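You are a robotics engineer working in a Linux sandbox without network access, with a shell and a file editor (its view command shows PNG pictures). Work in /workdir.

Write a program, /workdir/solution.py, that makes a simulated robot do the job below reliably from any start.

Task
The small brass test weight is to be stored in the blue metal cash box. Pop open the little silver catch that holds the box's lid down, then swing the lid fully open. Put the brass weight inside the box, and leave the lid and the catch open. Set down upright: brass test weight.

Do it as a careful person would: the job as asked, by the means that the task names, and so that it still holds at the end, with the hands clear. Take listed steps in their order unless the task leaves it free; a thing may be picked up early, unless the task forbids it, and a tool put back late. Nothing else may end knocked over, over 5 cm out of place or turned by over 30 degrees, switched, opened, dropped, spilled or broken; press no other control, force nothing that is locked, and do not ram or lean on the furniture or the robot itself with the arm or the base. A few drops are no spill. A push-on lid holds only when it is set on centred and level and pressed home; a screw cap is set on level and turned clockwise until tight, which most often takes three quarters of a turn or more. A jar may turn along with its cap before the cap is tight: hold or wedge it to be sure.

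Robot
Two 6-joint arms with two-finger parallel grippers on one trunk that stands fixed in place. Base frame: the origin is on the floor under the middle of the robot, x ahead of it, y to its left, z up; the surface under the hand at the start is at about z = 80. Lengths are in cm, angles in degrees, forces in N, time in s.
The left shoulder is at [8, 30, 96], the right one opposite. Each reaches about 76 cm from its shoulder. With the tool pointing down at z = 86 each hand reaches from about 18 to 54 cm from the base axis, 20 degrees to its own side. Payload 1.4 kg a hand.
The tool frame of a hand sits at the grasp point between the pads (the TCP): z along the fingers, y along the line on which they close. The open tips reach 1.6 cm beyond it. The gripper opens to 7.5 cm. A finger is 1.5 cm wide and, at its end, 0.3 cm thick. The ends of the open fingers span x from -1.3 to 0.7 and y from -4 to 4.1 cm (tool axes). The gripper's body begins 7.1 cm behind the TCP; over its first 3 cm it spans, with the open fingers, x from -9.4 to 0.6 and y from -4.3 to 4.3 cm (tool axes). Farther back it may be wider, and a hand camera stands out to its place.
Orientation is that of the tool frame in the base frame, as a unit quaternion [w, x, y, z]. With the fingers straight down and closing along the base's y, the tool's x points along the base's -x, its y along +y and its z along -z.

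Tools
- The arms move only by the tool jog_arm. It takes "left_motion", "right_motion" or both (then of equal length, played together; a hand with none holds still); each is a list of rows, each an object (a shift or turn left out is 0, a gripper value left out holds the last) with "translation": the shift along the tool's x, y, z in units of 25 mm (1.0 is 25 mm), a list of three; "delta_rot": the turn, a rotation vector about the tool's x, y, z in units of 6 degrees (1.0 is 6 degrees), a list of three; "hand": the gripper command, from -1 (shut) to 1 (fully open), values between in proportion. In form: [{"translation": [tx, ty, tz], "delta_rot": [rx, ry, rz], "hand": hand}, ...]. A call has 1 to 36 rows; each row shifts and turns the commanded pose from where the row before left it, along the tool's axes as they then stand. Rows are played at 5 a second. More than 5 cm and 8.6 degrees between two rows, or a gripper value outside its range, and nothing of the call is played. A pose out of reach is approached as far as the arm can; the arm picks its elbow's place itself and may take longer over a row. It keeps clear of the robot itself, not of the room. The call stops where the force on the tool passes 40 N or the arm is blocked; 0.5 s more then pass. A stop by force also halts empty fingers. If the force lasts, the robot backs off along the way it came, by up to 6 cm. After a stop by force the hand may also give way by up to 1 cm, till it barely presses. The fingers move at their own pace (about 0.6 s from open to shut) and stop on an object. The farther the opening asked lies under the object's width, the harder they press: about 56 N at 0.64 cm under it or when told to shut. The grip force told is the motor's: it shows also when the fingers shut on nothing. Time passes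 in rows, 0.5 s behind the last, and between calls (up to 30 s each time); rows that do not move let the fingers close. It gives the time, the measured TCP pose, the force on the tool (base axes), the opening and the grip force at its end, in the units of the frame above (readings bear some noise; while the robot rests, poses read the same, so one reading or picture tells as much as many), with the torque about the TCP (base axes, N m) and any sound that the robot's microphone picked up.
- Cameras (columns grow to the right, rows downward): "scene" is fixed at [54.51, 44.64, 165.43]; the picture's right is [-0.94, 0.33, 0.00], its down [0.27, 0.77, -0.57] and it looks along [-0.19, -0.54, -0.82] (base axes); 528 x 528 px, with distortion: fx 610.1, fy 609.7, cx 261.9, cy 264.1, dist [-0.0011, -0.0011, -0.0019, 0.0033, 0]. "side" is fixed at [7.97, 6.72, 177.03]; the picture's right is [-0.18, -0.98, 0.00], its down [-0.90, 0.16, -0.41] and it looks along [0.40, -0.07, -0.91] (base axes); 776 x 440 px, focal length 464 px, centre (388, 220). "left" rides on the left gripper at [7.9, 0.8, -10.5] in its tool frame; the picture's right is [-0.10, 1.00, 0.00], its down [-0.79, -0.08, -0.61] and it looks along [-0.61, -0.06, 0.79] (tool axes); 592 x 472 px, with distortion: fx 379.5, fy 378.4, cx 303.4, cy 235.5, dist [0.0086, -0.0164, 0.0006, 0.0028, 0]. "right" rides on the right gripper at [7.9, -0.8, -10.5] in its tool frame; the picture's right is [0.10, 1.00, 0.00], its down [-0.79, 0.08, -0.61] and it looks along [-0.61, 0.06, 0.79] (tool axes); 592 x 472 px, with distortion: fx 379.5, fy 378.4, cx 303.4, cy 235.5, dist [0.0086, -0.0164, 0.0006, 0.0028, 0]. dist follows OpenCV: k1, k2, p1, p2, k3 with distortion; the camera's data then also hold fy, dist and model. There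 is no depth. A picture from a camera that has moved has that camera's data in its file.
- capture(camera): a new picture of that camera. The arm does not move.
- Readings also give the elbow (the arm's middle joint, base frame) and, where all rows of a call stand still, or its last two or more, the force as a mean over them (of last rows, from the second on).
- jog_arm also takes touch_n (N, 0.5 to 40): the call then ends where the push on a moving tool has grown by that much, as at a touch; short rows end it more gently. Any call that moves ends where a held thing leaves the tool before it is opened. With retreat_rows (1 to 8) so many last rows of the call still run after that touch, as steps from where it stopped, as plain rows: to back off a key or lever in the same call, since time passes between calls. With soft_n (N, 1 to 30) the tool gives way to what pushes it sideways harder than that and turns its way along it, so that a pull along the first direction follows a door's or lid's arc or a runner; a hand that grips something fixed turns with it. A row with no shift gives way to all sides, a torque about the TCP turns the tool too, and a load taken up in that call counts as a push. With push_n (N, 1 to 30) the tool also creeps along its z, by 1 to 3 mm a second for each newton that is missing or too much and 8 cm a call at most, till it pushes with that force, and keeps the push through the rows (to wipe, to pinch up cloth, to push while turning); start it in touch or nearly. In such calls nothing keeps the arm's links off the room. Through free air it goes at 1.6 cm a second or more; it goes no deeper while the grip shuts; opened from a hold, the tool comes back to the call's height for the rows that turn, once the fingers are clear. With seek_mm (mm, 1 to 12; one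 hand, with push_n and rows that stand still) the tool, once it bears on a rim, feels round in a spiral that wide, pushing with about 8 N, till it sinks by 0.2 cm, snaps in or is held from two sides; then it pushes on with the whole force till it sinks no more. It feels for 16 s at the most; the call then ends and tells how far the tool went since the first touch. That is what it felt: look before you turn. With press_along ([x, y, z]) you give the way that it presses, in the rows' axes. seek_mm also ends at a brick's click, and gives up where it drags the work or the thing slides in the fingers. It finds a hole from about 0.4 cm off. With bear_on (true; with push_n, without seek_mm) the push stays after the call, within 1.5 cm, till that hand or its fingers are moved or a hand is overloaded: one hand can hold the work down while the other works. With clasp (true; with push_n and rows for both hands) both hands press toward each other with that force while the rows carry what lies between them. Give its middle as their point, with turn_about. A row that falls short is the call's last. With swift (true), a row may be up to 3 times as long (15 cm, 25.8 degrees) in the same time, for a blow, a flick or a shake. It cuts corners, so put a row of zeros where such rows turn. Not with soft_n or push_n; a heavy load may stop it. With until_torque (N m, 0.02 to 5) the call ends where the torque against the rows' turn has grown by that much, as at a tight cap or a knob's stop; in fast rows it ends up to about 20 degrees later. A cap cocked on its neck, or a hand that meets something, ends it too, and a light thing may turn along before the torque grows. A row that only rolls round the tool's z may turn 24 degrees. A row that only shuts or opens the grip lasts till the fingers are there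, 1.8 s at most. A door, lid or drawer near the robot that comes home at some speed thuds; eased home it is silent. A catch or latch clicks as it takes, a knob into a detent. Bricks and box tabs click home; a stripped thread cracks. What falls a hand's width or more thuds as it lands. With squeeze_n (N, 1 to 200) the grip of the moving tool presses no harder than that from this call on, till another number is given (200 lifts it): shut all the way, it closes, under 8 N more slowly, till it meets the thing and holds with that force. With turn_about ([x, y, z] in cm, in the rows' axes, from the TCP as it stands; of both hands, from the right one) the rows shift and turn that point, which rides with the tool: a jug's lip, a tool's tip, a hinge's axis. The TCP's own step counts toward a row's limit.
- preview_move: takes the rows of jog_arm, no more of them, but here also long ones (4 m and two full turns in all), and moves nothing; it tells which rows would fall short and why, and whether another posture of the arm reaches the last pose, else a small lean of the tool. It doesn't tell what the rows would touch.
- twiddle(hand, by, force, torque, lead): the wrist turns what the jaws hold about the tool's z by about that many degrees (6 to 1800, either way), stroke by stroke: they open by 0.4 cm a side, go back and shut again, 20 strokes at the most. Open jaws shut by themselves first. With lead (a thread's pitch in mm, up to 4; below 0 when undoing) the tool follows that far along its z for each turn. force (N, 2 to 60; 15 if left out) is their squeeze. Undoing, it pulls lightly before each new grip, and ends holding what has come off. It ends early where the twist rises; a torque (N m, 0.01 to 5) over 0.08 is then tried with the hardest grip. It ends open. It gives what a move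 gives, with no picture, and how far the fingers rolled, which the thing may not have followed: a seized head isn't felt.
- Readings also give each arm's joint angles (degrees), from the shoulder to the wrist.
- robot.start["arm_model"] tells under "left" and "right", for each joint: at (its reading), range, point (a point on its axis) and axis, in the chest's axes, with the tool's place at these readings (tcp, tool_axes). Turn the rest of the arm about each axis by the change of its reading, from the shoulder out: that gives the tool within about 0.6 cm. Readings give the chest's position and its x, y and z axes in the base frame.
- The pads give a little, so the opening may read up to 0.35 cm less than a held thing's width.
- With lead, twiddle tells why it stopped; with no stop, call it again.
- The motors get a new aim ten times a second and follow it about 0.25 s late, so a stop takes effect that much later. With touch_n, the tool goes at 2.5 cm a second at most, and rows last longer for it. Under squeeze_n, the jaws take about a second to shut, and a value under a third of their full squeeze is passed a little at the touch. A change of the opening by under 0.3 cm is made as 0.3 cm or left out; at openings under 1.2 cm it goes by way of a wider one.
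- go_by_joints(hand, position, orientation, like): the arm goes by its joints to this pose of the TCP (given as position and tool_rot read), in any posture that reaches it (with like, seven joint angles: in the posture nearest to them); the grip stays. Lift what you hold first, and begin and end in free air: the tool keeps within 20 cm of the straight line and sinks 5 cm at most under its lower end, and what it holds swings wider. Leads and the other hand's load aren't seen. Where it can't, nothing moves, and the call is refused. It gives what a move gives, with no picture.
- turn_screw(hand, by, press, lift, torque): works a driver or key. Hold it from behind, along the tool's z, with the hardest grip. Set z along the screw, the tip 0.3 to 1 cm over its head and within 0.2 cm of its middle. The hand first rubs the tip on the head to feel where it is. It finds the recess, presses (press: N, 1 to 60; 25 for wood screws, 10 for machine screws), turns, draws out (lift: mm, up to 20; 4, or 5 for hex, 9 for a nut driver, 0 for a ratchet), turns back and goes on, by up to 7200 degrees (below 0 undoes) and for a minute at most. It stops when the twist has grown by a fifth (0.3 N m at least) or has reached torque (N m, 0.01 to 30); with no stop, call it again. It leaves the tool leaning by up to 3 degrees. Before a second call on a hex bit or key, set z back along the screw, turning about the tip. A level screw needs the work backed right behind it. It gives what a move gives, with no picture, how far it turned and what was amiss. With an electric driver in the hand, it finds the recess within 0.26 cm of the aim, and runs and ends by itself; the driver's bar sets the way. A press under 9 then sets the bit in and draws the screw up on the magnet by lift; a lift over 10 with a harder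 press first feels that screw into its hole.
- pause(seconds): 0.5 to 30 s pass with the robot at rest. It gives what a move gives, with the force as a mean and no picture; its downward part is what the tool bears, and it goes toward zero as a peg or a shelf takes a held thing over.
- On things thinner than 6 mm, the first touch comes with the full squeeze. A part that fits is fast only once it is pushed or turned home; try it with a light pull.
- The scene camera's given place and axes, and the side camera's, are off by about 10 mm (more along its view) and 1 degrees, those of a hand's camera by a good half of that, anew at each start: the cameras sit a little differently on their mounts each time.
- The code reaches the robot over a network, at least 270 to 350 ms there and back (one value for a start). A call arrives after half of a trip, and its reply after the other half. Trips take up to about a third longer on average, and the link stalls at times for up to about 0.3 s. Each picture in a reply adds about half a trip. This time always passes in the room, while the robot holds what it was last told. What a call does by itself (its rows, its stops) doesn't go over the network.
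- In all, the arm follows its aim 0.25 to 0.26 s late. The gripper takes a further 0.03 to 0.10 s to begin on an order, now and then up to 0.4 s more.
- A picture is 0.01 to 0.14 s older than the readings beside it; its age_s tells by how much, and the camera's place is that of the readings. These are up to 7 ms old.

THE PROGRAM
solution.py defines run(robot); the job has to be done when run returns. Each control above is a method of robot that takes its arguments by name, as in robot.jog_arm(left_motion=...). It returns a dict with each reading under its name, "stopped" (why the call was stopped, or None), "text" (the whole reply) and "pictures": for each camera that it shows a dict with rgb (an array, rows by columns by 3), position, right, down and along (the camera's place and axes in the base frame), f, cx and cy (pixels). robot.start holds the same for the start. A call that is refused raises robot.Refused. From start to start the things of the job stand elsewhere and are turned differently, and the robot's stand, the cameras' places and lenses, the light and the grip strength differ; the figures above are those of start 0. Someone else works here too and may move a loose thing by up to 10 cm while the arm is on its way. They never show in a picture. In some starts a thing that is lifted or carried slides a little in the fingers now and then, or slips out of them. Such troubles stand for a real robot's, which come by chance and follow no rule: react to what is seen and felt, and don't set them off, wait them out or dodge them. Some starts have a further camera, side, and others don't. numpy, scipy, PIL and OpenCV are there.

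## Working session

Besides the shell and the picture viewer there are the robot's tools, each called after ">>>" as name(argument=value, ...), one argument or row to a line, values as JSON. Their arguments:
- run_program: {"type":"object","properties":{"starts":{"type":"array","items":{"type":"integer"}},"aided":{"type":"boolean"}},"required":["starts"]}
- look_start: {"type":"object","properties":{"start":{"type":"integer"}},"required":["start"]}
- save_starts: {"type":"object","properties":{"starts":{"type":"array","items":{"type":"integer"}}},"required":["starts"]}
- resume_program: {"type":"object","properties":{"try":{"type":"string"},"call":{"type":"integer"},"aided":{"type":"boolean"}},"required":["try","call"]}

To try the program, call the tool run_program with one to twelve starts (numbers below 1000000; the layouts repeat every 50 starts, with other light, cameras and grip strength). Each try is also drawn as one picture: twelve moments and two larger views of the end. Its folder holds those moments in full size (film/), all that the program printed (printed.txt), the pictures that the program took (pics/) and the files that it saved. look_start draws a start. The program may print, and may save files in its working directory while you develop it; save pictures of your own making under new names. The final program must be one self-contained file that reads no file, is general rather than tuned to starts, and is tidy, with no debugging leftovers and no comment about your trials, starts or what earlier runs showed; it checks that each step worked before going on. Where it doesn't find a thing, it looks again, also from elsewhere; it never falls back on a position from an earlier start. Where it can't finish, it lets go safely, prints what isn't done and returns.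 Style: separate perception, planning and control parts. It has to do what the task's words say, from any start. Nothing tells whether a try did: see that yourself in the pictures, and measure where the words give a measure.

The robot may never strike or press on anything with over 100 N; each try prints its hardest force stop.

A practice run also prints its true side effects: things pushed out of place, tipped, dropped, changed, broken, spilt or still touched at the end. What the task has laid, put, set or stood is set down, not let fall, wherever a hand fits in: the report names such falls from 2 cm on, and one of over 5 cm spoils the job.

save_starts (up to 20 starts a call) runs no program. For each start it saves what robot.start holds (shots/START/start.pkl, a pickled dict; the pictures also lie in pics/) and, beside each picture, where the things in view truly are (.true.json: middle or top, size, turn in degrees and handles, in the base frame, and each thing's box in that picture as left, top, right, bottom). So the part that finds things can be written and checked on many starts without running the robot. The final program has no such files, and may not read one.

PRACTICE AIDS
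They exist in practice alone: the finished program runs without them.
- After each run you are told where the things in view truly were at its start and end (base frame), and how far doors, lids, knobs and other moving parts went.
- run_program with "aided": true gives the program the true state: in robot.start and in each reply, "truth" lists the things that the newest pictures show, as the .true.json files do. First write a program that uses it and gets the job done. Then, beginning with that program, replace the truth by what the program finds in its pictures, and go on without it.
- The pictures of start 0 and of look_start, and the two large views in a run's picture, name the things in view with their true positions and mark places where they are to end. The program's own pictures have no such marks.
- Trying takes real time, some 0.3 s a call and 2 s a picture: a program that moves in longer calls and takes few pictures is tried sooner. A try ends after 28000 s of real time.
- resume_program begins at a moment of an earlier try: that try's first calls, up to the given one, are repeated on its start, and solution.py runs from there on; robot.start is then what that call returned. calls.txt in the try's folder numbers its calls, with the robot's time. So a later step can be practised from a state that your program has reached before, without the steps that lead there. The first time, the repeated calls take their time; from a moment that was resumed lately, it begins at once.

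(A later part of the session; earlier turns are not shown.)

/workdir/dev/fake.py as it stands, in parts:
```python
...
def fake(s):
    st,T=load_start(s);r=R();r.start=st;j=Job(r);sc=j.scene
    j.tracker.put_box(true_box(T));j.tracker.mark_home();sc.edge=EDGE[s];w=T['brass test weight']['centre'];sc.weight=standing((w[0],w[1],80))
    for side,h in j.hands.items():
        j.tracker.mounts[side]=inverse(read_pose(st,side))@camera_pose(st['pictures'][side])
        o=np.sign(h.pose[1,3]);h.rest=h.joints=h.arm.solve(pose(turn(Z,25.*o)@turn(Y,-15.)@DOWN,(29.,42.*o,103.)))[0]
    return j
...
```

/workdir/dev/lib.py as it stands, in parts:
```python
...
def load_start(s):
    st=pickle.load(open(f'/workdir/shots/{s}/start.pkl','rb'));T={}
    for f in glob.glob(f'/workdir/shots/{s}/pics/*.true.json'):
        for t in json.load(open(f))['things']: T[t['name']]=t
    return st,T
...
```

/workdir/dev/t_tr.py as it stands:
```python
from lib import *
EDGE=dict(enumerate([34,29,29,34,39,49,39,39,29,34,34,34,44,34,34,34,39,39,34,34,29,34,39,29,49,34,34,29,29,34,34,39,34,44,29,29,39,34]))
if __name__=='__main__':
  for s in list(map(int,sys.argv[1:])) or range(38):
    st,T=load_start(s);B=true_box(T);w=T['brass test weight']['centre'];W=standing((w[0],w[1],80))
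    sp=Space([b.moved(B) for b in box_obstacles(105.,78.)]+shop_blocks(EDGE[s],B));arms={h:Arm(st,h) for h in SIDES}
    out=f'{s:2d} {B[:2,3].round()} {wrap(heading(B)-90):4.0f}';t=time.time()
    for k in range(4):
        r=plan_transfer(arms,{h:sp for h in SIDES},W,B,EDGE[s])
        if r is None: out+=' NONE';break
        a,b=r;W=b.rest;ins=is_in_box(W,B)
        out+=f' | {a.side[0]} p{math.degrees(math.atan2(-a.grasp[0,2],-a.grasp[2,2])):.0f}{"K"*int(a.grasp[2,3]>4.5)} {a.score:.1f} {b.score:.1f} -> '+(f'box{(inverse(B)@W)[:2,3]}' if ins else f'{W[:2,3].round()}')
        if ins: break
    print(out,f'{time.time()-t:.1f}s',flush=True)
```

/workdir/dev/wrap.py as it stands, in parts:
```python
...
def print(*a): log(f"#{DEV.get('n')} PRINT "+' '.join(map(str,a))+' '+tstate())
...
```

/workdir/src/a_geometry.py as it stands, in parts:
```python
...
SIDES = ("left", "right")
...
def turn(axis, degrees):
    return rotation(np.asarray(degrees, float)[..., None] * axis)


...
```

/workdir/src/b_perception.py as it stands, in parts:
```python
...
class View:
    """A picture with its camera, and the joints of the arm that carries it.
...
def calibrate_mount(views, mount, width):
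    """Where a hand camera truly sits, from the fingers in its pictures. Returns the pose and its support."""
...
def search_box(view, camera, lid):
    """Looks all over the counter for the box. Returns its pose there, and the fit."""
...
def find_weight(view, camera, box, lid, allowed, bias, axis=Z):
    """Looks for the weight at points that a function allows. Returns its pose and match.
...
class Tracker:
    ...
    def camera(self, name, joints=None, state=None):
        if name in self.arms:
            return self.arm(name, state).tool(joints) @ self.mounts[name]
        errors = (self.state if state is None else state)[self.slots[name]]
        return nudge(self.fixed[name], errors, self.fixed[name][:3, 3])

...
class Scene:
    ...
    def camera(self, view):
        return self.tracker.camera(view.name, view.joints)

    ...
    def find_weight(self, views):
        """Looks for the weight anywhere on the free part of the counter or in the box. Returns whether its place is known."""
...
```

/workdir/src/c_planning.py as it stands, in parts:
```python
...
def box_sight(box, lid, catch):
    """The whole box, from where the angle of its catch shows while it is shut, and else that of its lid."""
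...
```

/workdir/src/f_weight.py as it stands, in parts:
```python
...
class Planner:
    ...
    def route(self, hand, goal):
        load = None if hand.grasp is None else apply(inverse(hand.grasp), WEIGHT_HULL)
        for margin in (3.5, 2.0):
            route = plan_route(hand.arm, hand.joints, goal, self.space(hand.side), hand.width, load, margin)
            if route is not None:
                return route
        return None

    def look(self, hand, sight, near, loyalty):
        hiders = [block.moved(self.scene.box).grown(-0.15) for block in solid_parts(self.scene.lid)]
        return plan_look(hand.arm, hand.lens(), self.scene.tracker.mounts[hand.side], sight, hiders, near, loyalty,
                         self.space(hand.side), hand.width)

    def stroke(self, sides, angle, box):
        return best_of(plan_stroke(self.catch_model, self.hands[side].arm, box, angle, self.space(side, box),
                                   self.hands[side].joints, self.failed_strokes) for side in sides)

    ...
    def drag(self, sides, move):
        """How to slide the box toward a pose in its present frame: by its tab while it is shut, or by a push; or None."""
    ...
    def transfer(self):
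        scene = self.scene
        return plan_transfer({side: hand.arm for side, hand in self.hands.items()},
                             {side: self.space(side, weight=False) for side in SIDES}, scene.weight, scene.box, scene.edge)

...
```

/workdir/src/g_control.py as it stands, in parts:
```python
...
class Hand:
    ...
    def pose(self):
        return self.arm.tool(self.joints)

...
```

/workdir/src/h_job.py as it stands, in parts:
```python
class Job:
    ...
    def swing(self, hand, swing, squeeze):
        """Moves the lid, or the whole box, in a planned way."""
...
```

```bash
cd /workdir; cat src/h_job.py; cat dev/wrap.py
```

```text
class Job:
    """The steps of the job. Each may be called again after a failure, and does only what is left to do."""

    def __init__(self, robot):
        self.robot, pictures = robot, robot.start["pictures"]
        self.tracker = Tracker({side: Arm(robot.start, side) for side in SIDES},
                               {name: camera_pose(picture) for name, picture in pictures.items() if name not in SIDES})
        self.hands = {side: Hand(robot, side, self.tracker) for side in SIDES}
        self.scene = Scene(self.tracker)
        self.planner = Planner(self.scene, self.hands)
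        self.tries_left = {"stroke": 18, "swing": 6, "drag": 10, "transfer": 12}
        self.set_down = False

    def may_try(self, what):
        self.tries_left[what] -= 1
        return self.tries_left[what] >= 0

    # ---- Moving about ----

    def travel(self, hand, goal):
        """Takes an arm to a joint vector on a free way."""
        route = self.planner.route(hand, goal)
        if route is None:
            raise Failed(f"there is no free way for the {hand.side} arm")
        carrying = hand.grasp is not None
        hand.follow(route, 2.5 if carrying else 3.5, carrying)

    def park(self, hand):
        if not hand.is_parked():
            self.travel(hand, hand.rest)

    def busy_hands(self):
        return [hand for hand in self.hands.values() if not hand.is_parked()]

    def use(self, side):
        """The hand of that side, with the other one out of its way."""
        self.park(self.hands[SIDES[side == "left"]])
        return self.hands[side]

    def approach(self, hand, hover):
        """Takes a hand to a pose in the box's frame from the open, looking at the box from there and again on arrival.

        Returns the pose in the open, in the box's frame.
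        """
        box = self.scene.box
        outside = stand_off(hand.arm, box @ hover, self.planner.space(hand.side), hand.width)
        self.travel(hand, hand.arm.solve(outside)[0])
        self.confirm_box(hand, box)
        hand.move(self.scene.box @ hover)
        self.confirm_box(hand, box)
        return inverse(box) @ outside

    def back_off(self, hand):
        """Lets go of the box and moves a hand a little into the open."""
        if hand.grasp is not None and hand.width < 0.8:
            hand.grasp, self.scene.dropped = None, True
        if hand.grasp is None:
            hand.relax()
            if hand.opening < hand.width - 0.2:
                hand.grip(min(FULL_WIDTH, hand.width + 3.0))
        if hand.overstretched:
            hand.mend_elbow()
        free = stand_off(hand.arm, hand.pose, self.planner.space(hand.side), hand.width)
        hand.follow(line(hand.pose, free, 0.5), 1.5, hand.grasp is not None)

    # ---- Looking ----

    def view(self, name):
        """A new picture, with the robot masked out."""
        view = View(self.robot.capture(camera=name)["pictures"][name], name,
                    self.hands[name].joints if name in self.hands else None)
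        for hand in self.hands.values():
            if hand.side == name:
                view.cover_hand(self.tracker.mounts[name], hand.width)
            else:
                centres, radii = hand.arm.spheres(hand.joints, hand.width)
                view.cover_spheres(apply(inverse(self.scene.camera(view)), centres), radii + 1.0)
        return view

    def fixed_views(self):
        return [self.view(name) for name in self.tracker.fixed]

    def get_ready(self, hand):
        """Lifts a hand out of the way and finds where its camera sits."""
        start, outward = self.robot.start, np.sign(hand.pose[1, 3])
        views = [View(start["pictures"][hand.side], hand.side)]
        mount = inverse(read_pose(start, hand.side)) @ views[0].frame
        raised = shifted(read_pose(start, hand.side), 9.0 * Z)
        rest = pose(turn(Z, 25.0 * outward) @ turn(Y, -15.0) @ DOWN, (29.0, 42.0 * outward, 103.0))
        for target, pace in ((raised, 1.5), (rest, 3.5)):
            hand.move(target, pace)
            views.append(View(self.robot.capture(camera=hand.side)["pictures"][hand.side], hand.side))
        self.tracker.mounts[hand.side], hand.rest = calibrate_mount(views, mount, hand.width)[0], hand.joints

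    def look_at(self, hand, sight, near, loyalty):
        goal = self.planner.look(hand, sight, near, loyalty)
        if goal is None:
            raise Failed(f"the {hand.side} hand has no place to look from")
        self.travel(hand, goal)

    def survey_box(self, hand, near, loyalty=0.02, lids=None, doubt=(0.05, 0.05, 0.2)):
        """Looks at the whole box and its catch, from a posture like `near`. Returns the picture and the fit."""
        scene, box = self.scene, self.scene.box
        self.look_at(hand, box_sight(box, scene.lid, scene.catch), near, loyalty)
        view = self.view(hand.side)
        fit = scene.see_box(view, lids, doubt)
        if not fit.is_good() or scene.box[:3, 0] @ box[:3, 0] < 0:
            raise Failed("the box is not as expected")
        return view, fit

    def get_to_know(self, hand, near):
        """Has a hand look at the box if it has not done so yet, which tells the errors of its readings."""
        if hand.side not in self.tracker.last_joints:
            self.survey_box(hand, hand.arm.solve(near)[0])

    def confirm_box(self, hand, box):
        """Looks at the box from where the hand is, to see that it is about at a pose."""
        self.scene.see_box(self.view(hand.side))
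        if norm(apply(self.scene.box, BODY.corners()) - apply(box, BODY.corners())).max() > 2.0:
            raise Failed("the box has moved")

    def search(self, find):
        """Offers pictures to a function till it finds its thing: the fixed cameras', then the free hands' from high up."""
        if find(self.fixed_views()):
            return True
        for hand in [hand for hand in self.hands.values() if hand.grasp is None]:
            resting, outward, found = hand.pose, np.sign(hand.pose[1, 3]), False
            high = shifted(resting, 9.0 * Z)
            hand.move(high, 3.5)
            for ahead, aside, yaw in ((32.0, 30.0, 0.0), (34.0, 16.0, -25.0), (46.0, 20.0, -45.0)):
                if not found:
                    hand.move(pose(turn(Z, yaw * outward) @ turn(Y, -15.0) @ DOWN, (ahead, aside * outward, 113.0)), 3.5)
                    found = find([self.view(hand.side)])
            hand.follow(through([hand.pose, high, resting]))
            if found:
                return True
        return False

    def get_clear(self):
        """Gets the hands ready at the outset, and after a failure frees them and sees where the box is."""
        for hand in self.hands.values():
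            if hand.rest is None:
                self.get_ready(hand)
        for hand in self.busy_hands():
            self.back_off(hand)
            self.scene.find_box(self.fixed_views())

    def take_stock(self):
        """Takes the free hands out of the way and finds the things anew."""
        scene = self.scene
        for hand in self.hands.values():
            if hand.grasp is None:
                self.park(hand)
        if not self.search(scene.find_box):
            raise Failed("the box was not found")
        if self.carrier() is None and not self.search(scene.find_weight):
            raise Failed("the weight was not found")

    # ---- The catch ----

    def push_catch(self, hand, stroke):
        """Makes a stroke and looks how far it has turned the catch."""
        scene, planner, before = self.scene, self.planner, self.scene.catch
        outside = self.approach(hand, stroke.hover)
        box, scene.touched, scene.seen_catch = scene.box, True, None
        downward, failures = min(stroke.way[2], 0.0) ** 2, min(len(planner.failed_strokes), 3)
        give = 1.5 + 1.3 * downward + (0.25 + downward) * failures
        passed, _ = hand.push(box @ stroke.start, box[:3, :3] @ stroke.way, stroke.length + 0.15, give)
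        scene.catch = planner.catch_model.follow(before, inverse(box) @ passed)
        hand.move(box @ stroke.hover, 1.0)
        hand.move(box @ outside)
        scene.read_catch(*self.survey_box(hand, hand.joints, doubt=(0.5, 0.5, 1.5)))
        planner.failed_strokes = planner.failed_strokes + [stroke] if scene.catch < before + 8 else []

    def is_catch_open(self):
        return self.scene.catch > (75 if len(self.planner.failed_strokes) < 2 else 69)

    def open_catch(self):
        scene, planner = self.scene, self.planner
        if not self.is_catch_open() and scene.lid < 1 and self.tries_left["stroke"] > 0:
            hand = self.use(self.place_box(planner.place_for_catch, 6))
            side = hand.side
            hand.grip(0.0, 15)
            hover = scene.box @ planner.stroke([side], scene.catch, scene.box).hover
            scene.read_catch(*self.survey_box(hand, hand.arm.solve(hover)[0]))
            while not self.is_catch_open() and self.may_try("stroke"):
                stroke = planner.stroke([side], scene.catch, scene.box)
                if stroke.score < -20:
                    raise Failed("the catch is out of reach")
                self.push_catch(hand, stroke)
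                if len(planner.failed_strokes) % 3 == 2 and not self.is_catch_open():
                    raise Failed("the catch does not follow")
        if scene.catch < 40 and scene.lid < 1:
            raise Failed("the catch does not open")

    # ---- The lid, and the box's place ----

    def swing(self, hand, swing, squeeze):
        """Moves the lid, or the whole box, in a planned way."""
        hand.grip(swing.opening, squeeze)
        self.approach(hand, swing.hover)
        box, self.scene.touched = self.scene.box, True
        hover, start = box @ swing.hover, box @ swing.legs[0][0]
        hand.settle(hover, 0.2, 3)
        if swing.opening:
            hand.move(start, 0.8)
            hand.settle(start, 0.2)
            hand.grip(0.0, squeeze)
            if not swing.held / 2 - 0.1 < hand.width < swing.held + 0.45:
                raise Failed("the fingers have missed their hold on the box")
        else:
            way = (start - hover)[:3, 3]
            hand.push(hover, unit(way), norm(way), 0.9)
        for leg in swing.legs:
            hand.work(box @ leg, *((3.0, 1.2) if leg is swing.legs[-1] else (1.0, 0.5)))
        hand.relax()
        hand.grip(swing.opening)
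        hand.move(box @ swing.leave)

    def drag_box(self, move):
        """Slides the box toward a pose in its present frame, and measures where it gets to. Returns whether it was tried."""
        scene, drag = self.scene, self.planner.drag(SIDES, move)
        if drag is None or not self.may_try("drag"):
            return False
        hand = self.use(drag.side)
        self.get_to_know(hand, scene.box @ drag.hover)
        drag = self.planner.drag([hand.side], move) or drag
        self.swing(hand, drag, 45)
        self.tracker.move_box(drag.slide())
        self.survey_box(hand, hand.joints, doubt=(1.2, 1.2, 5.0))
        self.take_stock()
        return True

    def place_box(self, choose, reserve):
        """Slides the box till a function is content with its place, but leaves some drags for later. Returns its choice of side."""
        while True:
            move, side = choose()
            if move is None or self.tries_left["drag"] <= reserve or not self.drag_box(move):
                return side

    def is_lid_open(self):
        return self.scene.lid >= (LID_OPEN if len(self.planner.tried_swings) < 3 else 100.0)

    def open_lid(self):
        scene, planner = self.scene, self.planner
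        while not self.is_lid_open() and self.may_try("swing"):
            side = self.place_box(planner.place_for_lid, 3) if scene.lid < 1 else planner.swing(SIDES, scene.box).side
            hand = self.use(side)
            self.get_to_know(hand, pose(DOWN, at(scene.box, TAB.middle)))
            swing = planner.swing([side], scene.box)
            if swing.score > -20:
                planner.tried_swings.append(swing)
                self.swing(hand, swing, 15)
                scene.lid = LID_OPEN
                self.survey_box(hand, hand.joints, 0.004, LID_ANGLES, (0.7, 0.7, 2.0))
            if scene.lid < 1:
                scene.read_catch(*self.survey_box(hand, hand.joints))
                raise Failed("the lid has stayed shut")
        if scene.lid < 84:
            raise Failed("the lid does not open")

    def restore_box(self):
        """Slides the open box part of the way back if it has strayed far from its home."""
        if self.carrier() is None and not self.set_down:
            self.take_stock()
            while not self.scene.is_near_home(4.0, 26.0) and self.drag_box(blend(np.eye(4), self.scene.home, 0.45)):
                pass

    # ---- The weight ----

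    def carrier(self):
        return next((hand for hand in self.hands.values() if hand.grasp is not None), None)

    def spot_weight(self, hand, tolerance):
        """Finds the weight anew, from a better place if it does not show about as expected from where the hand is."""
        scene = self.scene
        seen = scene.see_weight(self.view(hand.side))
        if seen is None or not is_like(seen, scene.weight, tolerance):
            self.look_at(hand, weight_sight(scene.weight if seen is None else seen), hand.joints, 0.004)
            seen = scene.see_weight(self.view(hand.side), 25.0)
        scene.weight = seen
        if seen is None:
            raise Failed("the weight is not where it was")

    def close_on_weight(self, hand, target, width):
        """Shuts the fingers at a pose; if they end wider or narrower than they should, once more, higher or lower."""
        for _ in range(2):
            hand.follow(through([hand.pose, target]), 1.2)
            hand.settle(target, 0.2, 4)
            hand.grip(0.0, 50)
            if abs(hand.width - width) < 0.5:
                return
            target = shifted(hand.pose, 0.7 * np.sign(hand.width - width) * Z)
            hand.grip(FULL_WIDTH)
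        raise Failed("the weight was missed")

    def pick_up(self, hand, hold):
        """Grasps the weight, looking at it on the way down, and lifts it. Returns False if it has to be planned anew."""
        scene = self.scene
        hand.grip(FULL_WIDTH)
        self.travel(hand, hand.arm.solve(hold.path[-1])[0])
        above = hand.joints
        if is_in_box(hold.rest, scene.box):
            self.confirm_box(hand, scene.box)
        self.spot_weight(hand, 3.0)
        path = rest_change(hold.rest, scene.weight) @ hold.path
        if not is_like(scene.weight, hold.rest, 3.0) or not hand.can_reach(path, 1.5):
            return False
        if norm(hand.joints - above) > 1.0:
            self.travel(hand, above)
        hand.follow(through([hand.pose] + list(path[-2:0:-1])), 1.2)
        seen, expected = scene.see_weight(self.view(hand.side)), scene.weight
        if seen is not None:
            scene.weight, path = seen, rest_change(hold.rest, seen) @ hold.path
        if not is_like(scene.weight, expected, 3.0) or not hand.can_reach(path, 0.5):
            return False
        self.close_on_weight(hand, path[0], grasp_width(hold.grasp))
        hand.grasp, scene.weight, scene.dropped, self.set_down = hold.grasp, None, False, False
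        hand.work(through(path[:2]), 1.5, 0.8)
        hand.work(through(path[1:]), 4.0, 1.5, 0.5)
        return True

    def has_slid(self, hand):
        """Looks how the weight sits in the fingers, and tells whether that has changed much."""
        if hand.width < 0.8:
            raise Failed("the weight has slipped out of the fingers")
        grasp, match = find_load(self.view(hand.side), self.tracker.mounts[hand.side], hand.grasp)
        change = grasp @ inverse(hand.grasp)
        if match < 0.75 or (change[2, 2] > 0.98 and norm(at(change, WEIGHT_CORE) - WEIGHT_CORE) < 1.0):
            return False
        hand.grasp = grasp
        return True

    def put_down(self, hand, hold):
        """Carries the weight over its place, lowers it till the surface bears it, and lets go.

        Keeps hold of it if it has slid in the fingers.
        """
        scene, box, path = self.scene, self.scene.box, hold.path
        if self.has_slid(hand):
            return
        self.travel(hand, hand.arm.solve(path[-1])[0])
        hand.work(path[-1:], tolerance=0.4)
        if is_in_box(hold.rest, box):
            self.confirm_box(hand, box)
            path = scene.box @ inverse(box) @ path
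        if self.has_slid(hand) or not hand.can_reach(path, 0.5):
            return
        hand.work(through(path[:0:-1]), 3.0, 1.0, 0.35)
        _, left = hand.push(path[1], -Z, CLEAR_OF_REST + 2.5, 1.3)
        if left < 0.3:
            raise Failed("the weight met no surface")
        hand.relax()
        if hand.width < 0.8:
            raise Failed("the weight has slipped out of the fingers")
        scene.weight, hand.grasp = path[0] @ inverse(hand.grasp), None
        hand.grip(FULL_WIDTH)
        self.set_down = True
        hand.follow(through([hand.pose] + list(path[1:])), 1.2)
        self.spot_weight(hand, 1.5)

    def is_stored(self):
        weight = self.scene.weight
        return self.set_down and weight is not None and weight[2, 2] > 0.9 and is_in_box(weight, self.scene.box)

    def store_weight(self):
        while not self.is_stored():
            if not self.may_try("transfer"):
                raise Failed("the weight does not get into the box")
            hand = self.carrier()
            if hand:
                place = self.planner.place_for_load(hand)
            else:
                pick, place = self.planner.transfer() or (None, None)
            if place is None:
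                raise Failed("there is no way to move the weight")
            if not hand:
                hand = self.use(pick.side)
                self.get_to_know(hand, place.path[-1])
                if not self.pick_up(hand, pick):
                    continue
            self.put_down(hand, place)

    # ---- The whole job ----

    def finish(self):
        """Puts down what is still held and takes the hands away."""
        for hand in self.hands.values():
            while hand.grasp is not None:
                place = self.planner.place_for_load(hand)
                if place is None or self.tries_left["transfer"] < -3:
                    raise Failed("there is no place for the weight")
                self.may_try("transfer")
                self.put_down(hand, place)
            self.park(hand)

    def check_lid(self):
        """Sees from afar that the lid has stayed open."""
        if self.scene.find_box(self.fixed_views()) and not self.is_lid_open() and self.tries_left["swing"] > 0:
            raise Failed("the lid is no longer fully open")

    def left_undone(self):
        checks = {"the catch is not fully open": self.scene.catch > 69, "the lid is not fully open": self.is_lid_open(),
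                  "the weight is not set down in the box": self.is_stored(),
                  "the box is out of place": self.scene.is_near_home(5.0, 30.0)}
        return [text for text, done in checks.items() if not done]


def attempt(robot, steps):
    """Runs some steps in their order. Returns whether all went through."""
    try:
        for step in steps:
            step()
        return True
    except (Failed, robot.Refused) as trouble:
        print(f"A step failed: {trouble}.")
        return False


def run(robot):
    job = Job(robot)
    steps = (job.get_clear, job.take_stock, job.open_catch, job.open_lid, job.restore_box, job.store_weight, job.finish,
             job.check_lid)
    if not any(attempt(robot, steps) for _ in range(16)) and job.scene.edge is not None:
        for hand in job.busy_hands():
            attempt(robot, [lambda: job.back_off(hand)])
        attempt(robot, [job.finish])
    print("; ".join(job.left_undone()) or "The weight stands in the open box.")

import pickle, time as _time, traceback
np.set_printoptions(suppress=True,precision=2,linewidth=200)
DEV={'truth':{},'views':[],'t':0}
def _things(r):
    t=r.get('truth')
    if t is None: return {}
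    out={k['name']:dict(k) for k in (t['things'] if isinstance(t,dict) else t)}
    for k in out.values():
        if 'centre' not in k and 'top' in k: k['centre']=k['top']
    return out
class Spy:
    def __init__(s,robot): s.r=robot;s.start=robot.start;s.Refused=robot.Refused;DEV['truth'].update(_things(robot.start));s.n=0
    def __getattr__(s,name):
        def call(**kw):
            r=getattr(s.r,name)(**kw);s.n+=1;DEV['n']=s.n;DEV['truth'].update(_things(r));DEV['t']=r.get('time',DEV['t'])
            for l in r['text'].split('\n'):
                if 'heard' in l: log('    '+l)
            return r
        return call
def tbox():
    T=DEV['truth']
    y=np.array(T['float box lid']['pivot'][:2])-T['float box catch']['pivot'][:2]
    return pose(turn(Z,math.degrees(math.atan2(y[1],y[0]))-90),[*T['float box']['centre'][:2],80])
def tstate():
    T=DEV['truth']
    if not T: return ''
    g=lambda n,k:T.get(n,{}).get(k)
    f=lambda v:','.join(map(str,v or []))
    return f"T[c{g('float box catch','now')} l{g('float box lid','now')} b{f((g('float box','centre') or [])[:2])},{g('float box','yaw')} w{f(g('brass test weight','centre'))}/{g('brass test weight','tilt')}]"
def trace(cls,name,fn):
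    old=getattr(cls,name)
    def new(self,*a,**k):
        r=old(self,*a,**k)
        m=fn(self,r,*a,**k)
        if m: log(f"#{DEV.get('n')} {name} {m}")
        return r
    setattr(cls,name,new)
def tip_in_box(h): return at(inverse(h.tracker.box())@h.pose,TIP)
LOG=[]
def log(m): LOG.append(m)
def finish():
    open('log.txt','w').write('\n'.join(LOG)+'\n'); pickle.dump(DEV['views'],open('views.pkl','wb'))
if VERBOSE>1:
    trace(Hand,'play',lambda s,r,*a,**k:f"{s.side[0]} tip{tip_in_box(s)} lag{s.tracker.box()[:3,:3].T@(s.pose-s.arm.tool(s.aim-s.offset))[:3,3]} w{s.width} {tstate()}")
def keep(view,**k):
    DEV['views'].append(dict(n=DEV['n'],pic=dict(rgb=view.rgb,f=view.focal[0],fy=view.focal[1],cx=view.centre[0],cy=view.centre[1],dist=view.distortion,right=view.frame[:3,0],down=view.frame[:3,1],along=view.frame[:3,2],position=view.frame[:3,3]),free=np.packbits(view.free),name=view.name,truth=copy.deepcopy(DEV['truth']),**k))
def _see(s,fit,view,*a,**k):
    keep(view,rel=fit.relative,good=fit.is_good(),lid=s.lid,catch=s.catch,pred=inverse(s.camera(view))@s.box,kind='box')
    if fit.is_good() and fit.surprise<3 and fit.quality>1.7 and VERBOSE<1: return
    return f"{view.name[0]} {'ok' if fit.is_good() else 'BAD'} s{fit.support:.2f} c{fit.contrast:.2f} d{fit.detail:.2f} sur{fit.surprise:.1f} box{s.tracker.state[:3]} lid{s.lid}"
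trace(Scene,'see_box',_see)
def _pc(s,r,hand,p): return f"{p.side} {p.score:.1f} {p.angle.min():.0f}-{p.angle.max():.0f} tip{at(p.start,TIP)} way{p.way} len{p.length:.1f} z{p.start[:3,2]} x{p.start[:3,0]} slack{hand.slack/hand.SLACK}"
if VERBOSE: trace(Job,'push_catch',_pc)
_ce=catch_evidence
def catch_evidence(view,rel,lid):
    r=_ce(view,rel,lid);DEV['ev']=f"seen {CATCH_ANGLES[r.argmax()]:.0f} ({r.max():.1f}) asp{catch_aspect(inverse(rel)[:3,3]):.1f}";return r
def home(s): return f"home[{norm(s.home[:3,3]):.1f},{heading(s.home):.0f}]"
_rc=Scene.read_catch
def _rc2(s,v,f):
    b=s.catch;_rc(s,v,f);log(f"#{DEV.get('n')} read_catch exp {b:.0f} {DEV['ev']} -> {s.catch:.0f} {tstate()}")
Scene.read_catch=_rc2
trace(Job,'swing',lambda s,r,hand,p,q:f"{p.side} w{p.held} legs{len(p.legs)} {p.score:.1f} {tstate()}")
def mstr(r): return f"{'stay' if r[0] is None else (r[0][:2,3].round(1).tolist(),round(heading(r[0])))} {r[1]}"
trace(Planner,'place_for_catch',lambda s,r:mstr(r))
trace(Planner,'place_for_lid',lambda s,r:mstr(r))
trace(Job,'drag_box',lambda s,r,*a:f"{home(s.scene)} {tstate()}")
trace(Job,'open_lid',lambda s,r,*a:f"{s.scene.lid} {home(s.scene)} {tstate()}")
trace(Scene,'find_box',lambda s,r,*a:f"{r} {s.tracker.state[:3]} lid{s.lid} edge{s.edge or 0:.1f} {home(s)} {tstate()}")
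def wstr(W): return 'None' if W is None else f"{at(W,(0,0,3.05))} up{W[2,2]:.0f}"
_fw=find_weight
def find_weight(view,camera,box,lid,*a):
    r=_fw(view,camera,box,lid,*a);keep(view,kind='weight',camera=camera,box=box,lid=lid,W=r[0],match=r[1])
    log(f"#{DEV.get('n')}  weight {view.name} {r[1]:.2f} {wstr(r[0])}");return r
_fl=find_load
def find_load(view,mount,grasp):
    r=_fl(view,mount,grasp);keep(view,kind='load',mount=mount,grasp=grasp,G=r[0],match=r[1])
    log(f"#{DEV.get('n')}  load {r[1]:.2f} shift{at(inverse(r[0]),WEIGHT_CORE)-at(inverse(grasp),WEIGHT_CORE)} turn{rotation_vector(r[0][:3,:3].T@grasp[:3,:3])} {tstate()}");return r
def hstr(h): return f"{h.side[0]} p{math.degrees(math.atan2(-h.grasp[0,2],-h.grasp[2,2])):.0f}{'K'*int(h.grasp[2,3]>4.5)} {h.score:.1f} {h.rest[:2,3]}"
trace(Job,'pick_up',lambda s,r,hand,h:f"{hstr(h)} w{hand.width} strain{hand.strain} {tstate()}")
trace(Job,'put_down',lambda s,r,hand,h:f"{hstr(h)} {tstate()}")
def print(*a): log(f"#{DEV.get('n')} PRINT "+' '.join(map(str,a))+' '+tstate())
_run=run
def run(robot):
    t=_time.time();robot=Spy(robot)
    try: _run(robot)
    except Exception: log(traceback.format_exc()[-900:])
    log(f"END calls {DEV.get('n')} t{DEV['t']} cpu{_time.process_time():.0f} real{_time.time()-t:.0f} "+tstate());finish()
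```

```bash
cd /workdir; cat dev/fake.py; cat dev/lib.py; cat mk.sh lg.sh; ls runs/024_start30; tail -5 runs/024_start30/calls.txt | cut -c1-300; dmesg 2>/dev/null | tail -5; cat /sys/fs/cgroup/memory.events 2>/dev/null; cat /sys/fs/cgroup/memory.peak 2>/dev/null
```

```text
from lib import *
from t_tr import EDGE
class R:
    Refused=KeyError
def fake(s):
    st,T=load_start(s);r=R();r.start=st;j=Job(r);sc=j.scene
    j.tracker.put_box(true_box(T));j.tracker.mark_home();sc.edge=EDGE[s];w=T['brass test weight']['centre'];sc.weight=standing((w[0],w[1],80))
    for side,h in j.hands.items():
        j.tracker.mounts[side]=inverse(read_pose(st,side))@camera_pose(st['pictures'][side])
        o=np.sign(h.pose[1,3]);h.rest=h.joints=h.arm.solve(pose(turn(Z,25.*o)@turn(Y,-15.)@DOWN,(29.,42.*o,103.)))[0]
    return j
def mstr(r): return f"{'stay' if r[0] is None else (r[0][:2,3].round(1).tolist(),round(heading(r[0])))} {r[1]}"
if __name__=='__main__':
  for s in map(int,sys.argv[1:]):
    j=fake(s);sc=j.scene;P=j.planner;t=time.time();out=f'{s}'
    for name,f in (('catch',P.place_for_catch),('lid',P.place_for_lid)):
        for k in range(4):
            t=time.time();r=f();out+=f' | {name} {mstr(r)} {time.time()-t:.0f}s'
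            if r[0] is None: break
            d=P.drag(SIDES,r[0]);out+=f' {d.side[0]}w{d.held} {d.score:.1f}';j.tracker.move_box(d.slide())
        sc.catch=78
    out+=f' home {norm(sc.home[:3,3]):.1f} {heading(sc.home):.0f} restore'
    sc.lid=105
    for m in ((2,0,0),(-2,0,0),(0,2,0),(0,-2,0),(0,0,12),(0,0,-12)):
        d=P.drag(SIDES,pose(turn(Z,m[2]),sc.box[:3,:3].T@(m[0],m[1],0)));out+=f' {d.side[0]}{d.score:.1f}' if d else ' none'
    print(out,flush=True)
import sys,pickle,json,glob,os,time; sys.path.insert(0,'/workdir'); sys.path.insert(0,'/workdir/dev')
os.environ.setdefault('OMP_NUM_THREADS','1'); os.environ.setdefault('OPENBLAS_NUM_THREADS','1')
for _f in sorted(glob.glob('/workdir/src/*.py')): exec(compile(open(_f).read(),_f,'exec'))
from mont import mont
np.set_printoptions(suppress=True,precision=2,linewidth=200)
def load_start(s):
    st=pickle.load(open(f'/workdir/shots/{s}/start.pkl','rb'));T={}
    for f in glob.glob(f'/workdir/shots/{s}/pics/*.true.json'):
        for t in json.load(open(f))['things']: T[t['name']]=t
    return st,T
def true_box(T):
    y=np.array(T['float box lid']['pivot'][:2])-T['float box catch']['pivot'][:2]
    return pose(turn(Z,math.degrees(math.atan2(y[1],y[0]))-90),[*T['float box']['centre'][:2],80])
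def read_pose(r,h):
    w,x,y,z=r[h+'_tool_rot']; return pose(Rotation.from_quat([x,y,z,w]).as_matrix(),r[h+'_position'])
def show(view,T=None,blocks=(),k=1,mask=True):
    im=cv2.resize((255*(view.rgb[...,::-1]/255)**.75).astype(np.uint8),None,fx=k,fy=k,interpolation=cv2.INTER_CUBIC)
    if mask: cv2.drawContours(im,[c*k for c in cv2.findContours(1-view.free,cv2.RETR_LIST,cv2.CHAIN_APPROX_NONE)[0]],-1,(0,0,255),1)
    if T is not None:
        o=block_outline(blocks,inverse(T)[:3,3],.4)
        for u,r in zip(view.project(o.points,T),o.rim): cv2.circle(im,tuple(int((v+.5)*k) for v in u),1,(0,255,255) if r else (0,255,0),-1)
    return im
#!/bin/bash
# usage: mk.sh verbose [devfile]
cd /workdir; (cat src/*.py; echo "VERBOSE=$1"; cat dev/wrap.py $2) > solution.py; python3 -c "import solution"
#!/bin/bash
# usage: lg.sh run [pattern to drop]
for d in /workdir/runs/$1_start${2:-*}; do echo "== $(basename $d)"; grep -v " play " $d/log.txt | grep -v "see_box . ok\|  weight s[ci]\|exp 0 seen 0\|place_for.* stay" | sed 's/ tip\[.*//; s/,83.0\/0\]/]/; s/^#//' | cut -c1-150; done
calls.txt
film
film.png
pics
printed.txt
solution.py
96 216.3 s jog_arm
97 216.7 s capture
98 217.2 s capture
99 235.3 s capture
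100 235.9 s capture
```

```bash
cd /workdir; cat src/e_lid.py; for s in runs/024_start*; do echo $s $(tail -1 $s/log.txt 2>/dev/null | cut -c1-200); done
```

```text
# ---- The lid ----

PAD = np.array([(x, 0.0, z) for z in np.arange(TIP[2], -1.5, -0.15)
                for x in np.arange(FINGER_BACK, np.interp(-z, -FINGER[:, 0], FINGER[:, 1]) - 0.05, -0.15)])
PUSHERS = np.r_[SKIN[::3], finger_points(0.0)[:, :3]]
FOOT_RADIUS = norm(BODY.half[:2])
LONGEST_NUDGE = 2.6


class Swing:
    """A way to move the lid or the whole box, in the box's frame.

    The tool goes from `hover` to the start of the first leg, along the legs and on to `leave`. With an
    `opening`, it pinches the tab, which is then `held` wide; without, its shut fingers push.
    """

    def __init__(self, side, score, hover, legs, leave, opening=0.0, held=0.0):
        self.side, self.score, self.hover, self.legs, self.leave = side, score, hover, legs, leave
        self.opening, self.held = opening, held

    def slide(self):
        """The box's new pose, where it goes along with the tool."""
        return self.legs[-1][-1] @ inverse(self.legs[0][0])


def swing_gaps(arm, q, width, lids, space):
    """Clearance of the fingers from the lid at its poses and from all else, and of the rest of the arm from anything."""
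    centres, radii = arm.spheres(q, width)
    fingers, rest = split_gaps(space.distance(centres), radii)
    on_lid, beside_lid = split_gaps(LID.distance(apply(inverse(lids), centres)), radii)
    return on_lid, fingers, np.minimum(rest, beside_lid)


def plan_pinch(arm, box, motion, space, now):
    """The best way to move the lid by its tab: held by its faces, or by its ends, about which it can turn.

    `motion` gives the lid's poses in the box's frame for shares of the way.
    """
    def swings(numbers, spin, shares):
        by_ends = spin % 180 != 0
        R = turn(Z, spin) @ rotation(numbers[:, :3] * (1, 0, 1)) @ DOWN @ turn(Y, numbers[:, 1])
        heights = PAD @ R[:, 2].T
        heights -= heights.min(0)
        weights = np.clip((1.6 - heights) / 0.3, 0, 1)
        weights /= weights.sum(0)
        local = weights.T @ PAD
        spot = np.c_[TAB.middle[0] + np.clip(numbers[:, 3], -1.6, 1.6) * (not by_ends),
                     np.full(len(R), TAB.middle[1]), TAB.low[2] + 0.4 + (weights * heights).sum(0)]
        pivot = (numbers[:, 4:5] * shares + numbers[:, 5:6] * 4 * shares * (1 - shares)) * by_ends
        path = motion(shares) @ holding(turn(X, pivot) @ R[:, None], local[:, None], spot[:, None])
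        hover = motion(0.0) @ shifted(holding(R, local, spot), 3.0 * unit(Z - R[:, :, 2]))
        leave = shifted(path[:, -1], 3.5 * unit(0.5 * motion(1.0)[:3, 2] - path[:, -1, :3, 2]))
        return np.concatenate([hover[:, None], path, leave[:, None]], 1), pivot

    def judge_of(spin, held):
        shares = np.linspace(0, 1, 9)
        lids = box @ motion(np.r_[0, shares, 1])

        def judge(numbers):
            path, pivot = swings(numbers, spin, shares)
            q, room = arm.solve(box @ path)

            def score(chosen):
                on_lid, fingers, rest = swing_gaps(arm, q[chosen], held, lids, space)
                askew = norm(numbers[chosen][:, [0, 2]])
                return (2 * reward(room[chosen].min(-1) - 1.5, 8.0) + 2 * reward(rest.min(-1) - 0.7, 1.8)
                        + reward(np.minimum(on_lid, fingers).min(-1) + 0.05, 0.3) - (askew / 9) ** 2
                        - 0.008 * np.abs(np.diff(pivot[chosen])).sum(-1) - 0.001 * norm(q[chosen, 0] - now))
            return reachable_first(room.min(-1) - 1.5, score, 250)
        return judge

    best = None
    for spin, held, opening in ((0, 0.8, 3.4), (180, 0.8, 3.4), (90, 5.0, FULL_WIDTH), (270, 5.0, FULL_WIDTH)):
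        seeds = scatter(1500, (-5, 5), (-70, 70), (-5, 5), (-1.6, 1.6), (-10, 110), (-20, 20))
        numbers, score = evolve(judge_of(spin, held), seeds, np.array([3, 8, 3, 0.8, 12, 8]), size=70)
        if best is None or score > best.score:
            path = swings(numbers[None], spin, np.linspace(0, 1, 52))[0][0]
            best = Swing(arm.side, score, path[0], [path[1:-1]], path[-1], opening, held)
    return best


def swinging(lid):
    """The lid's motion from an angle to its stop."""
    return lambda shares: lid_frame(lid + (LID_OPEN - 0.5 - lid) * np.asarray(shares))


def sliding(move):
    """The shut lid's motion while the box slides to a pose in its present frame."""
    return lambda shares: blend(np.eye(4), move, shares)


def wall_pushes(inside_too):
    """Spots on the box's walls, the directions into the walls there, and the directions in which a finger can push."""
    rows = []
    for half, facing in itertools.product((BODY.half, INSIDE.half)[:1 + inside_too], range(0, 360, 90)):
        R, outer = turn(Z, facing), half is BODY.half
        depth, length = np.abs(half @ R)[:2]
        for share, skew in itertools.product(np.linspace(-1, 1, 7), (-20.0, 0.0, 20.0)):
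            into = R[:, 0] * (-1 if outer else 1)
            spot = R @ (depth, share * (length - (1.3 if outer else 2.5)), 5.0)
            rows.append((spot, into, rotate(turn(Z, skew), into)))
    return np.moveaxis(np.array(rows), 1, 0)


def plan_nudge(arm, box, move, lid, catch, space, now):
    """The push of the shut fingers on a wall that best slides the box toward a pose in its present frame."""
    spots, normals, forces = wall_pushes(lid > 80)
    twists = np.c_[forces[:, :2], np.cross(spots, forces)[:, 2] / FOOT_RADIUS]
    wanted = np.r_[move[:2, 3], FOOT_RADIUS * math.radians(heading(move))]
    lengths = np.clip(twists @ wanted / norm(twists) ** 2, 0.0, LONGEST_NUDGE)
    left = (norm(wanted - lengths[:, None] * twists) / max(norm(wanted), 0.1)) ** 2
    spins = np.degrees(lengths * twists[:, 2] / FOOT_RADIUS)
    moves = pose(turn(Z, spins), rotate(turn(Z, spins / 2), lengths[:, None] * forces))
    fittings = Space(box_fittings(lid, catch) + box_blocks(lid)[1:])

    def pushes(numbers):
        push, R = numbers[:, 3].astype(int), box[:3, :3].T @ attitude(numbers)
        fingers = (PUSHERS - TIP) @ np.swapaxes(R, -1, -2) + spots[push, None]
        ahead = (((fingers - spots[push, None]) * normals[push, None]).sum(-1) * (fingers[..., 2] < LID.high[2] + 0.3)).max(-1)
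        start = holding(R, TIP, spots[push] - ahead[:, None] * normals[push])
        hover = shifted(start, -2.5 * normals[push])
        return np.stack([hover, start, moves[push] @ start, moves[push] @ hover], 1), push, ahead

    def judge(numbers):
        path, push, ahead = pushes(numbers)
        q, room = arm.solve(box @ path)

        def score(chosen):
            fingers, rest = space.gaps(arm, q[chosen, :2], 0.0)
            beside = fittings.distance(apply(path[chosen, 1], PUSHERS), False).min(-1)
            return (2 * reward(room[chosen].min(-1) - 1.5, 8.0) + 2 * reward(rest.min(-1) - 0.7, 1.8)
                    + reward(np.minimum(fingers[:, 0], beside) - 0.4, 0.8) - np.maximum(ahead[chosen] - 0.8, 0)
                    - 3.0 * left[push[chosen]] - 0.001 * norm(q[chosen, 0] - now))
        return reachable_first(room.min(-1) - 1.5, score, 700)

    useful = np.flatnonzero(left < 0.75)
    if not len(useful):
        return None
    seeds = np.c_[scatter(4000, (-85, 85), (-95, 50), (-180, 180)), np.resize(useful, 4000)]
    numbers, score = evolve(judge, seeds, np.array([10, 10, 20, 0]), size=120)
    path = pushes(numbers[None])[0][0]
    return Swing(arm.side, score, path[0], [through(path[1:3])], path[3])


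def lid_resting_on(points):
    """The angle at which the lid rests on points (..., n, 3), and how far under it they reach."""
    y, z = HINGE[1] - points[..., 1], points[..., 2] - HINGE[2]
    radius = np.hypot(y, z)
    depth = np.minimum(HINGE[1] - LID.low[1] - radius, LID.high[0] - np.abs(points[..., 0]))
    angles = np.degrees(np.arctan2(z, y) + (HINGE[2] - LID.low[2]) / np.maximum(radius, 1.0))
    return np.where(depth > 0, angles, 0.0).max(-1), depth.max(-1)


def about_hinge(R, x, radius, polar):
    """Tool poses with the fingertips at a radius and an angle about the hinge."""
    polar = np.radians(polar)
    x, y, z = np.broadcast_arrays(x, HINGE[1] - radius * np.cos(polar), HINGE[2] + radius * np.sin(polar))
    return holding(R, TIP, np.stack([x, y, z], -1))


def plan_prise(arm, box, catch, space, now):
    """The best way to swing the lid with the fingertips under its pin.

    They slip on under the lid itself only when it is steep: earlier, their friction would drag the box along.
    """
    catch_blocks = [block.moved(catch_frame(catch)) for block in CATCH]

    def swings(numbers, shares):
        R = box[:3, :3].T @ attitude(numbers)
        skin = (SKIN - TIP) @ np.swapaxes(R, -1, -2)
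        tip = np.c_[numbers[:, 3], BODY.low[1] - 0.05 - skin[..., 1].max(-1), np.zeros(len(R))]
        skin = skin + tip[:, None]
        under = np.minimum(PIN.high[0] + 0.15 - np.abs(skin[..., 0]), skin[..., 1] - PIN.low[1] + 0.2)
        tip[:, 2] = PIN.low[2] - 0.45 - np.where(under > 0, skin[..., 2], 0.0).max(-1)
        first = np.degrees(np.arctan2(tip[:, 2:] - HINGE[2], HINGE[1] - tip[:, 1:2]))
        radius = (np.hypot(HINGE[1] - tip[:, 1:2], tip[:, 2:] - HINGE[2])
                  - np.interp(shares, (0.05, 0.4, 0.75), (0.0, 0.15, 1.0)) * numbers[:, 4:5])
        spins = numbers[:, None, 5:8] * shares[:, None] + numbers[:, None, 8:11] * (4 * shares * (1 - shares))[:, None]
        R = rotation(spins) @ R[:, None]

        def poses(last):
            return about_hinge(R, tip[:, :1], radius, first + (last - first) * shares)

        path = poses(2 * LID_OPEN + 2.0 - lid_resting_on(apply(poses(LID_OPEN)[:, -1], PUSHERS))[0][:, None])
        hover = shifted(path[:, 0], -3.0 * Y)
        leave = shifted(path[:, -1], 3.5 * unit(-path[:, -1, :3, 2] - Y))
        return np.concatenate([hover[:, None], path, leave[:, None]], 1), skin

    shares = np.array([0.0, 0.1, 0.25, 0.4, 0.6, 0.75, 0.88, 1.0])

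    def judge(numbers):
        path, skin = swings(numbers, shares)
        q, room = arm.solve(box @ path)

        def score(chosen):
            angles, depth = lid_resting_on(apply(path[chosen], PUSHERS))
            angles = np.maximum(angles, LID_OPEN * np.r_[0.0, shares, 1.0])
            _, fingers, rest = swing_gaps(arm, q[chosen], 0.0, box @ lid_frame(angles), space)
            near = apply(path[chosen, :2], SKIN)
            beside = np.min([block.distance(near) for block in catch_blocks], 0).min((-1, -2))
            overlap = np.min([np.minimum(0.9 - np.abs(skin[chosen, :, 0] + shift), skin[chosen, :, 1] - PIN.low[1]).max(-1)
                              for shift in (-0.7, 0.7)], 0)
            slope = np.degrees(np.arcsin(-path[chosen, 1, 2, 2]))
            return (2 * reward(room[chosen].min(-1) - 1.5, 8.0) + 2 * reward(rest.min(-1) - 0.7, 1.8)
                    + reward(fingers[:, 3:].min(-1), 0.6) + 2 * reward(beside + 0.2, 0.7) + 2 * reward(overlap - 0.3, 0.55)
                    + 2 * reward(depth[:, 6:-1].min(-1) - 1.0, 1.0) - (np.maximum(slope - 5, 0) / 20) ** 2
                    - 0.004 * norm(numbers[chosen, 5:]) - 0.1 * numbers[chosen, 4] - 0.001 * norm(q[chosen, 0] - now))
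        return reachable_first(room.min(-1) - 1.5, score, 400)

    turns = scatter(120000, (-100, 100), (-100, 100), (-180, 180))
    R = attitude(turns)
    turns = turns[(np.abs(R[:, 2, 2] + 0.25) < 0.3) & (R[:, :, 2] @ box[:3, 1] > -0.1) & (np.abs(R[:, 2, 1]) > 0.6)]
    turns = turns[arm.solve(holding(attitude(turns), TIP, at(box, (0, -8.5, 6.5))))[1] > 1.5][:1200]
    if not len(turns):
        return None
    seeds = np.c_[turns, scatter(len(turns), (-0.5, 0.8), (2, 3), *[(-25, 25)] * 3, *[(-4, 4)] * 3)]
    numbers, score = evolve(judge, seeds, np.array([6, 6, 10, 0.3, 0.3] + [10] * 3 + [5] * 3), rounds=12, size=110)
    path = swings(numbers[None], np.linspace(0, 1, 55))[0][0]
    return Swing(arm.side, score, path[0], [path[1:7], path[6:-1]], path[-1])


def plan_shove(arm, box, lid, space, now):
    """The best way to push a partly open lid on to its stop with the shut fingers."""
    def swings(numbers, shares):
        R = rotation(numbers[:, None, 5:8] * shares[:, None]) @ (box[:3, :3].T @ attitude(numbers))[:, None]
        x, radius = numbers[:, 3:4], numbers[:, 4:5]
        wanted = polar = lid - 7.0 + (LID_OPEN + 8.5 - lid) * shares
        for _ in range(2):
            polar = polar + wanted - lid_resting_on(apply(about_hinge(R, x, radius, polar), PUSHERS))[0]
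        path = about_hinge(R, x, radius, polar)
        hover, leave = (shifted(path[:, end], -2.0 * path[:, end, :3, 2] - 1.5 * lid_frame(angle)[:3, 2])
                        for end, angle in ((0, lid), (-1, LID_OPEN)))
        return np.concatenate([hover[:, None], path, leave[:, None]], 1)

    def judge(numbers):
        path = swings(numbers, np.linspace(0, 1, 4))
        q, room = arm.solve(box @ path)

        def score(chosen):
            angles, depth = lid_resting_on(apply(path[chosen], PUSHERS))
            angles[:, :2], angles[:, -1] = lid, LID_OPEN
            on_lid, fingers, rest = swing_gaps(arm, q[chosen], 0.0, box @ lid_frame(angles), space)
            return (2 * reward(room[chosen].min(-1) - 1.5, 8.0) + 2 * reward(rest.min(-1) - 0.7, 1.8)
                    + reward(np.minimum(fingers.min(-1), on_lid[:, 0]) - 0.3, 1.2)
                    + 2 * reward(depth[:, 1:-1].min(-1) - 1.0, 1.2) - 0.03 * np.abs(numbers[chosen, 3])
                    - 0.08 * np.abs(numbers[chosen, 4] - 13.0) - 0.004 * norm(numbers[chosen, 5:])
                    - 0.001 * norm(q[chosen, 0] - now))
        return reachable_first(room.min(-1) - 1.5, score, 400)

    seeds = scatter(3000, (-90, 90), (-100, 40), (-180, 180), (-9, 9), (11, 14.5), *[(-10, 10)] * 3)
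    numbers, score = evolve(judge, seeds, np.array([10, 10, 20, 2.5, 0.7, 8, 8, 8]), rounds=7, size=110)
    path = swings(numbers[None], np.linspace(0, 1, 25))[0]
    return Swing(arm.side, score, path[0], [path[1:-1]], path[-1])
runs/024_start20 END calls 150 t282.1 cpu88 real569 T[c80.0 l105.0 b46.4,-2.0,-100.0 w43.1,-1.6,83.3/0]
runs/024_start21 END calls 150 t316.4 cpu109 real648 T[c79.8 l105.0 b56.0,-9.7,153.0 w51.2,-8.2,83.3/0]
runs/024_start23 END calls 175 t341.2 cpu99 real647 T[c79.5 l105.0 b47.6,-16.6,163.0 w55.1,-18.5,83.3/0]
runs/024_start24 END calls 153 t304.0 cpu92 real618 T[c80.0 l105.0 b60.4,-11.4,157.0 w57.3,-10.2,83.3/0]
runs/024_start27 END calls 239 t456.1 cpu136 real773 T[c80.0 l105.0 b50.0,-20.0,118.0 w50.6,-21.7,83.3/0]
runs/024_start28 END calls 152 t273.6 cpu94 real541 T[c80.0 l105.0 b43.9,-11.5,-68.0 w44.0,-12.3,83.3/0]
runs/024_start30
runs/024_start32 END calls 235 t479.6 cpu126 real817 T[c80.0 l105.0 b54.9,-5.0,7.0 w49.5,-5.8,83.3/0]
runs/024_start34 END calls 232 t436.6 cpu118 real727 T[c80.0 l105.0 b48.6,-7.1,27.0 w47.5,-10.3,83.3/0]
runs/024_start35 END calls 157 t307.0 cpu94 real619 T[c80.0 l105.0 b54.0,-12.7,-132.0 w55.0,-10.7,83.3/0]
runs/024_start37 END calls 162 t319.9 cpu129 real690 T[c80.0 l105.0 b50.5,4.7,-60.0 w53.8,-1.7,83.3/0]
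runs/024_start86 END calls 329 t633.8 cpu165 real1011 T[c80.0 l105.0 b61.0,0.4,45.0 w57.0,-3.9,83.3/0]
```

```bash
cd /workdir/dev; cat > mem.py <<'EOF'
from fake import *
import tracemalloc,resource
def m(name,f):
    tracemalloc.reset_peak();t=time.time();r=f();print(f'{name}: peak {tracemalloc.get_traced_memory()[1]/1e6:.0f} MB, {time.time()-t:.1f}s, maxrss {resource.getrusage(0).ru_maxrss/1e3:.0f}',flush=True);return r
s=int(sys.argv[1])
print('base',resource.getrusage(0).ru_maxrss/1e3)
tracemalloc.start()
j=m('job',lambda:fake(s));sc=j.scene;P=j.planner
st,T=load_start(s)
v=View(st['pictures']['left'],'left')
m('mount',lambda:calibrate_mount([v],j.tracker.mounts['left'],7.5))
vs=[View(st['pictures'][n],n) for n in j.tracker.fixed]
m('search_box',lambda:search_box(vs[0],sc.camera(vs[0]),0))
m('search_box105',lambda:search_box(vs[0],sc.camera(vs[0]),105))
m('find_weight',lambda:sc.find_weight(vs))
m('stroke',lambda:P.stroke(SIDES,0,sc.box))
m('swing',lambda:P.swing(SIDES,sc.box))
m('drag',lambda:P.drag(SIDES,pose(turn(Z,20),(1,0,0))))
h=j.hands['left']
g=m('look',lambda:P.look(h,box_sight(sc.box,0,0),h.joints,0.02))
m('route',lambda:P.route(h,g))
sc.lid=105;sc.catch=78
m('swing',lambda:P.swing(SIDES,sc.box))
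m('transfer',lambda:P.transfer())
EOF
python3 mem.py 30
```

```text
base 84.284
job: peak 24 MB, 0.9s, maxrss 108
mount: peak 117 MB, 0.2s, maxrss 217
search_box: peak 53 MB, 1.6s, maxrss 217
search_box105: peak 67 MB, 3.0s, maxrss 217
find_weight: peak 39 MB, 0.2s, maxrss 217
stroke: peak 77 MB, 6.8s, maxrss 217
swing: peak 484 MB, 4.5s, maxrss 623
drag: peak 124 MB, 2.2s, maxrss 623
look: peak 78 MB, 0.2s, maxrss 623
route: peak 26 MB, 0.0s, maxrss 623
swing: peak 685 MB, 5.5s, maxrss 807
transfer: peak 2632 MB, 7.7s, maxrss 2708
```

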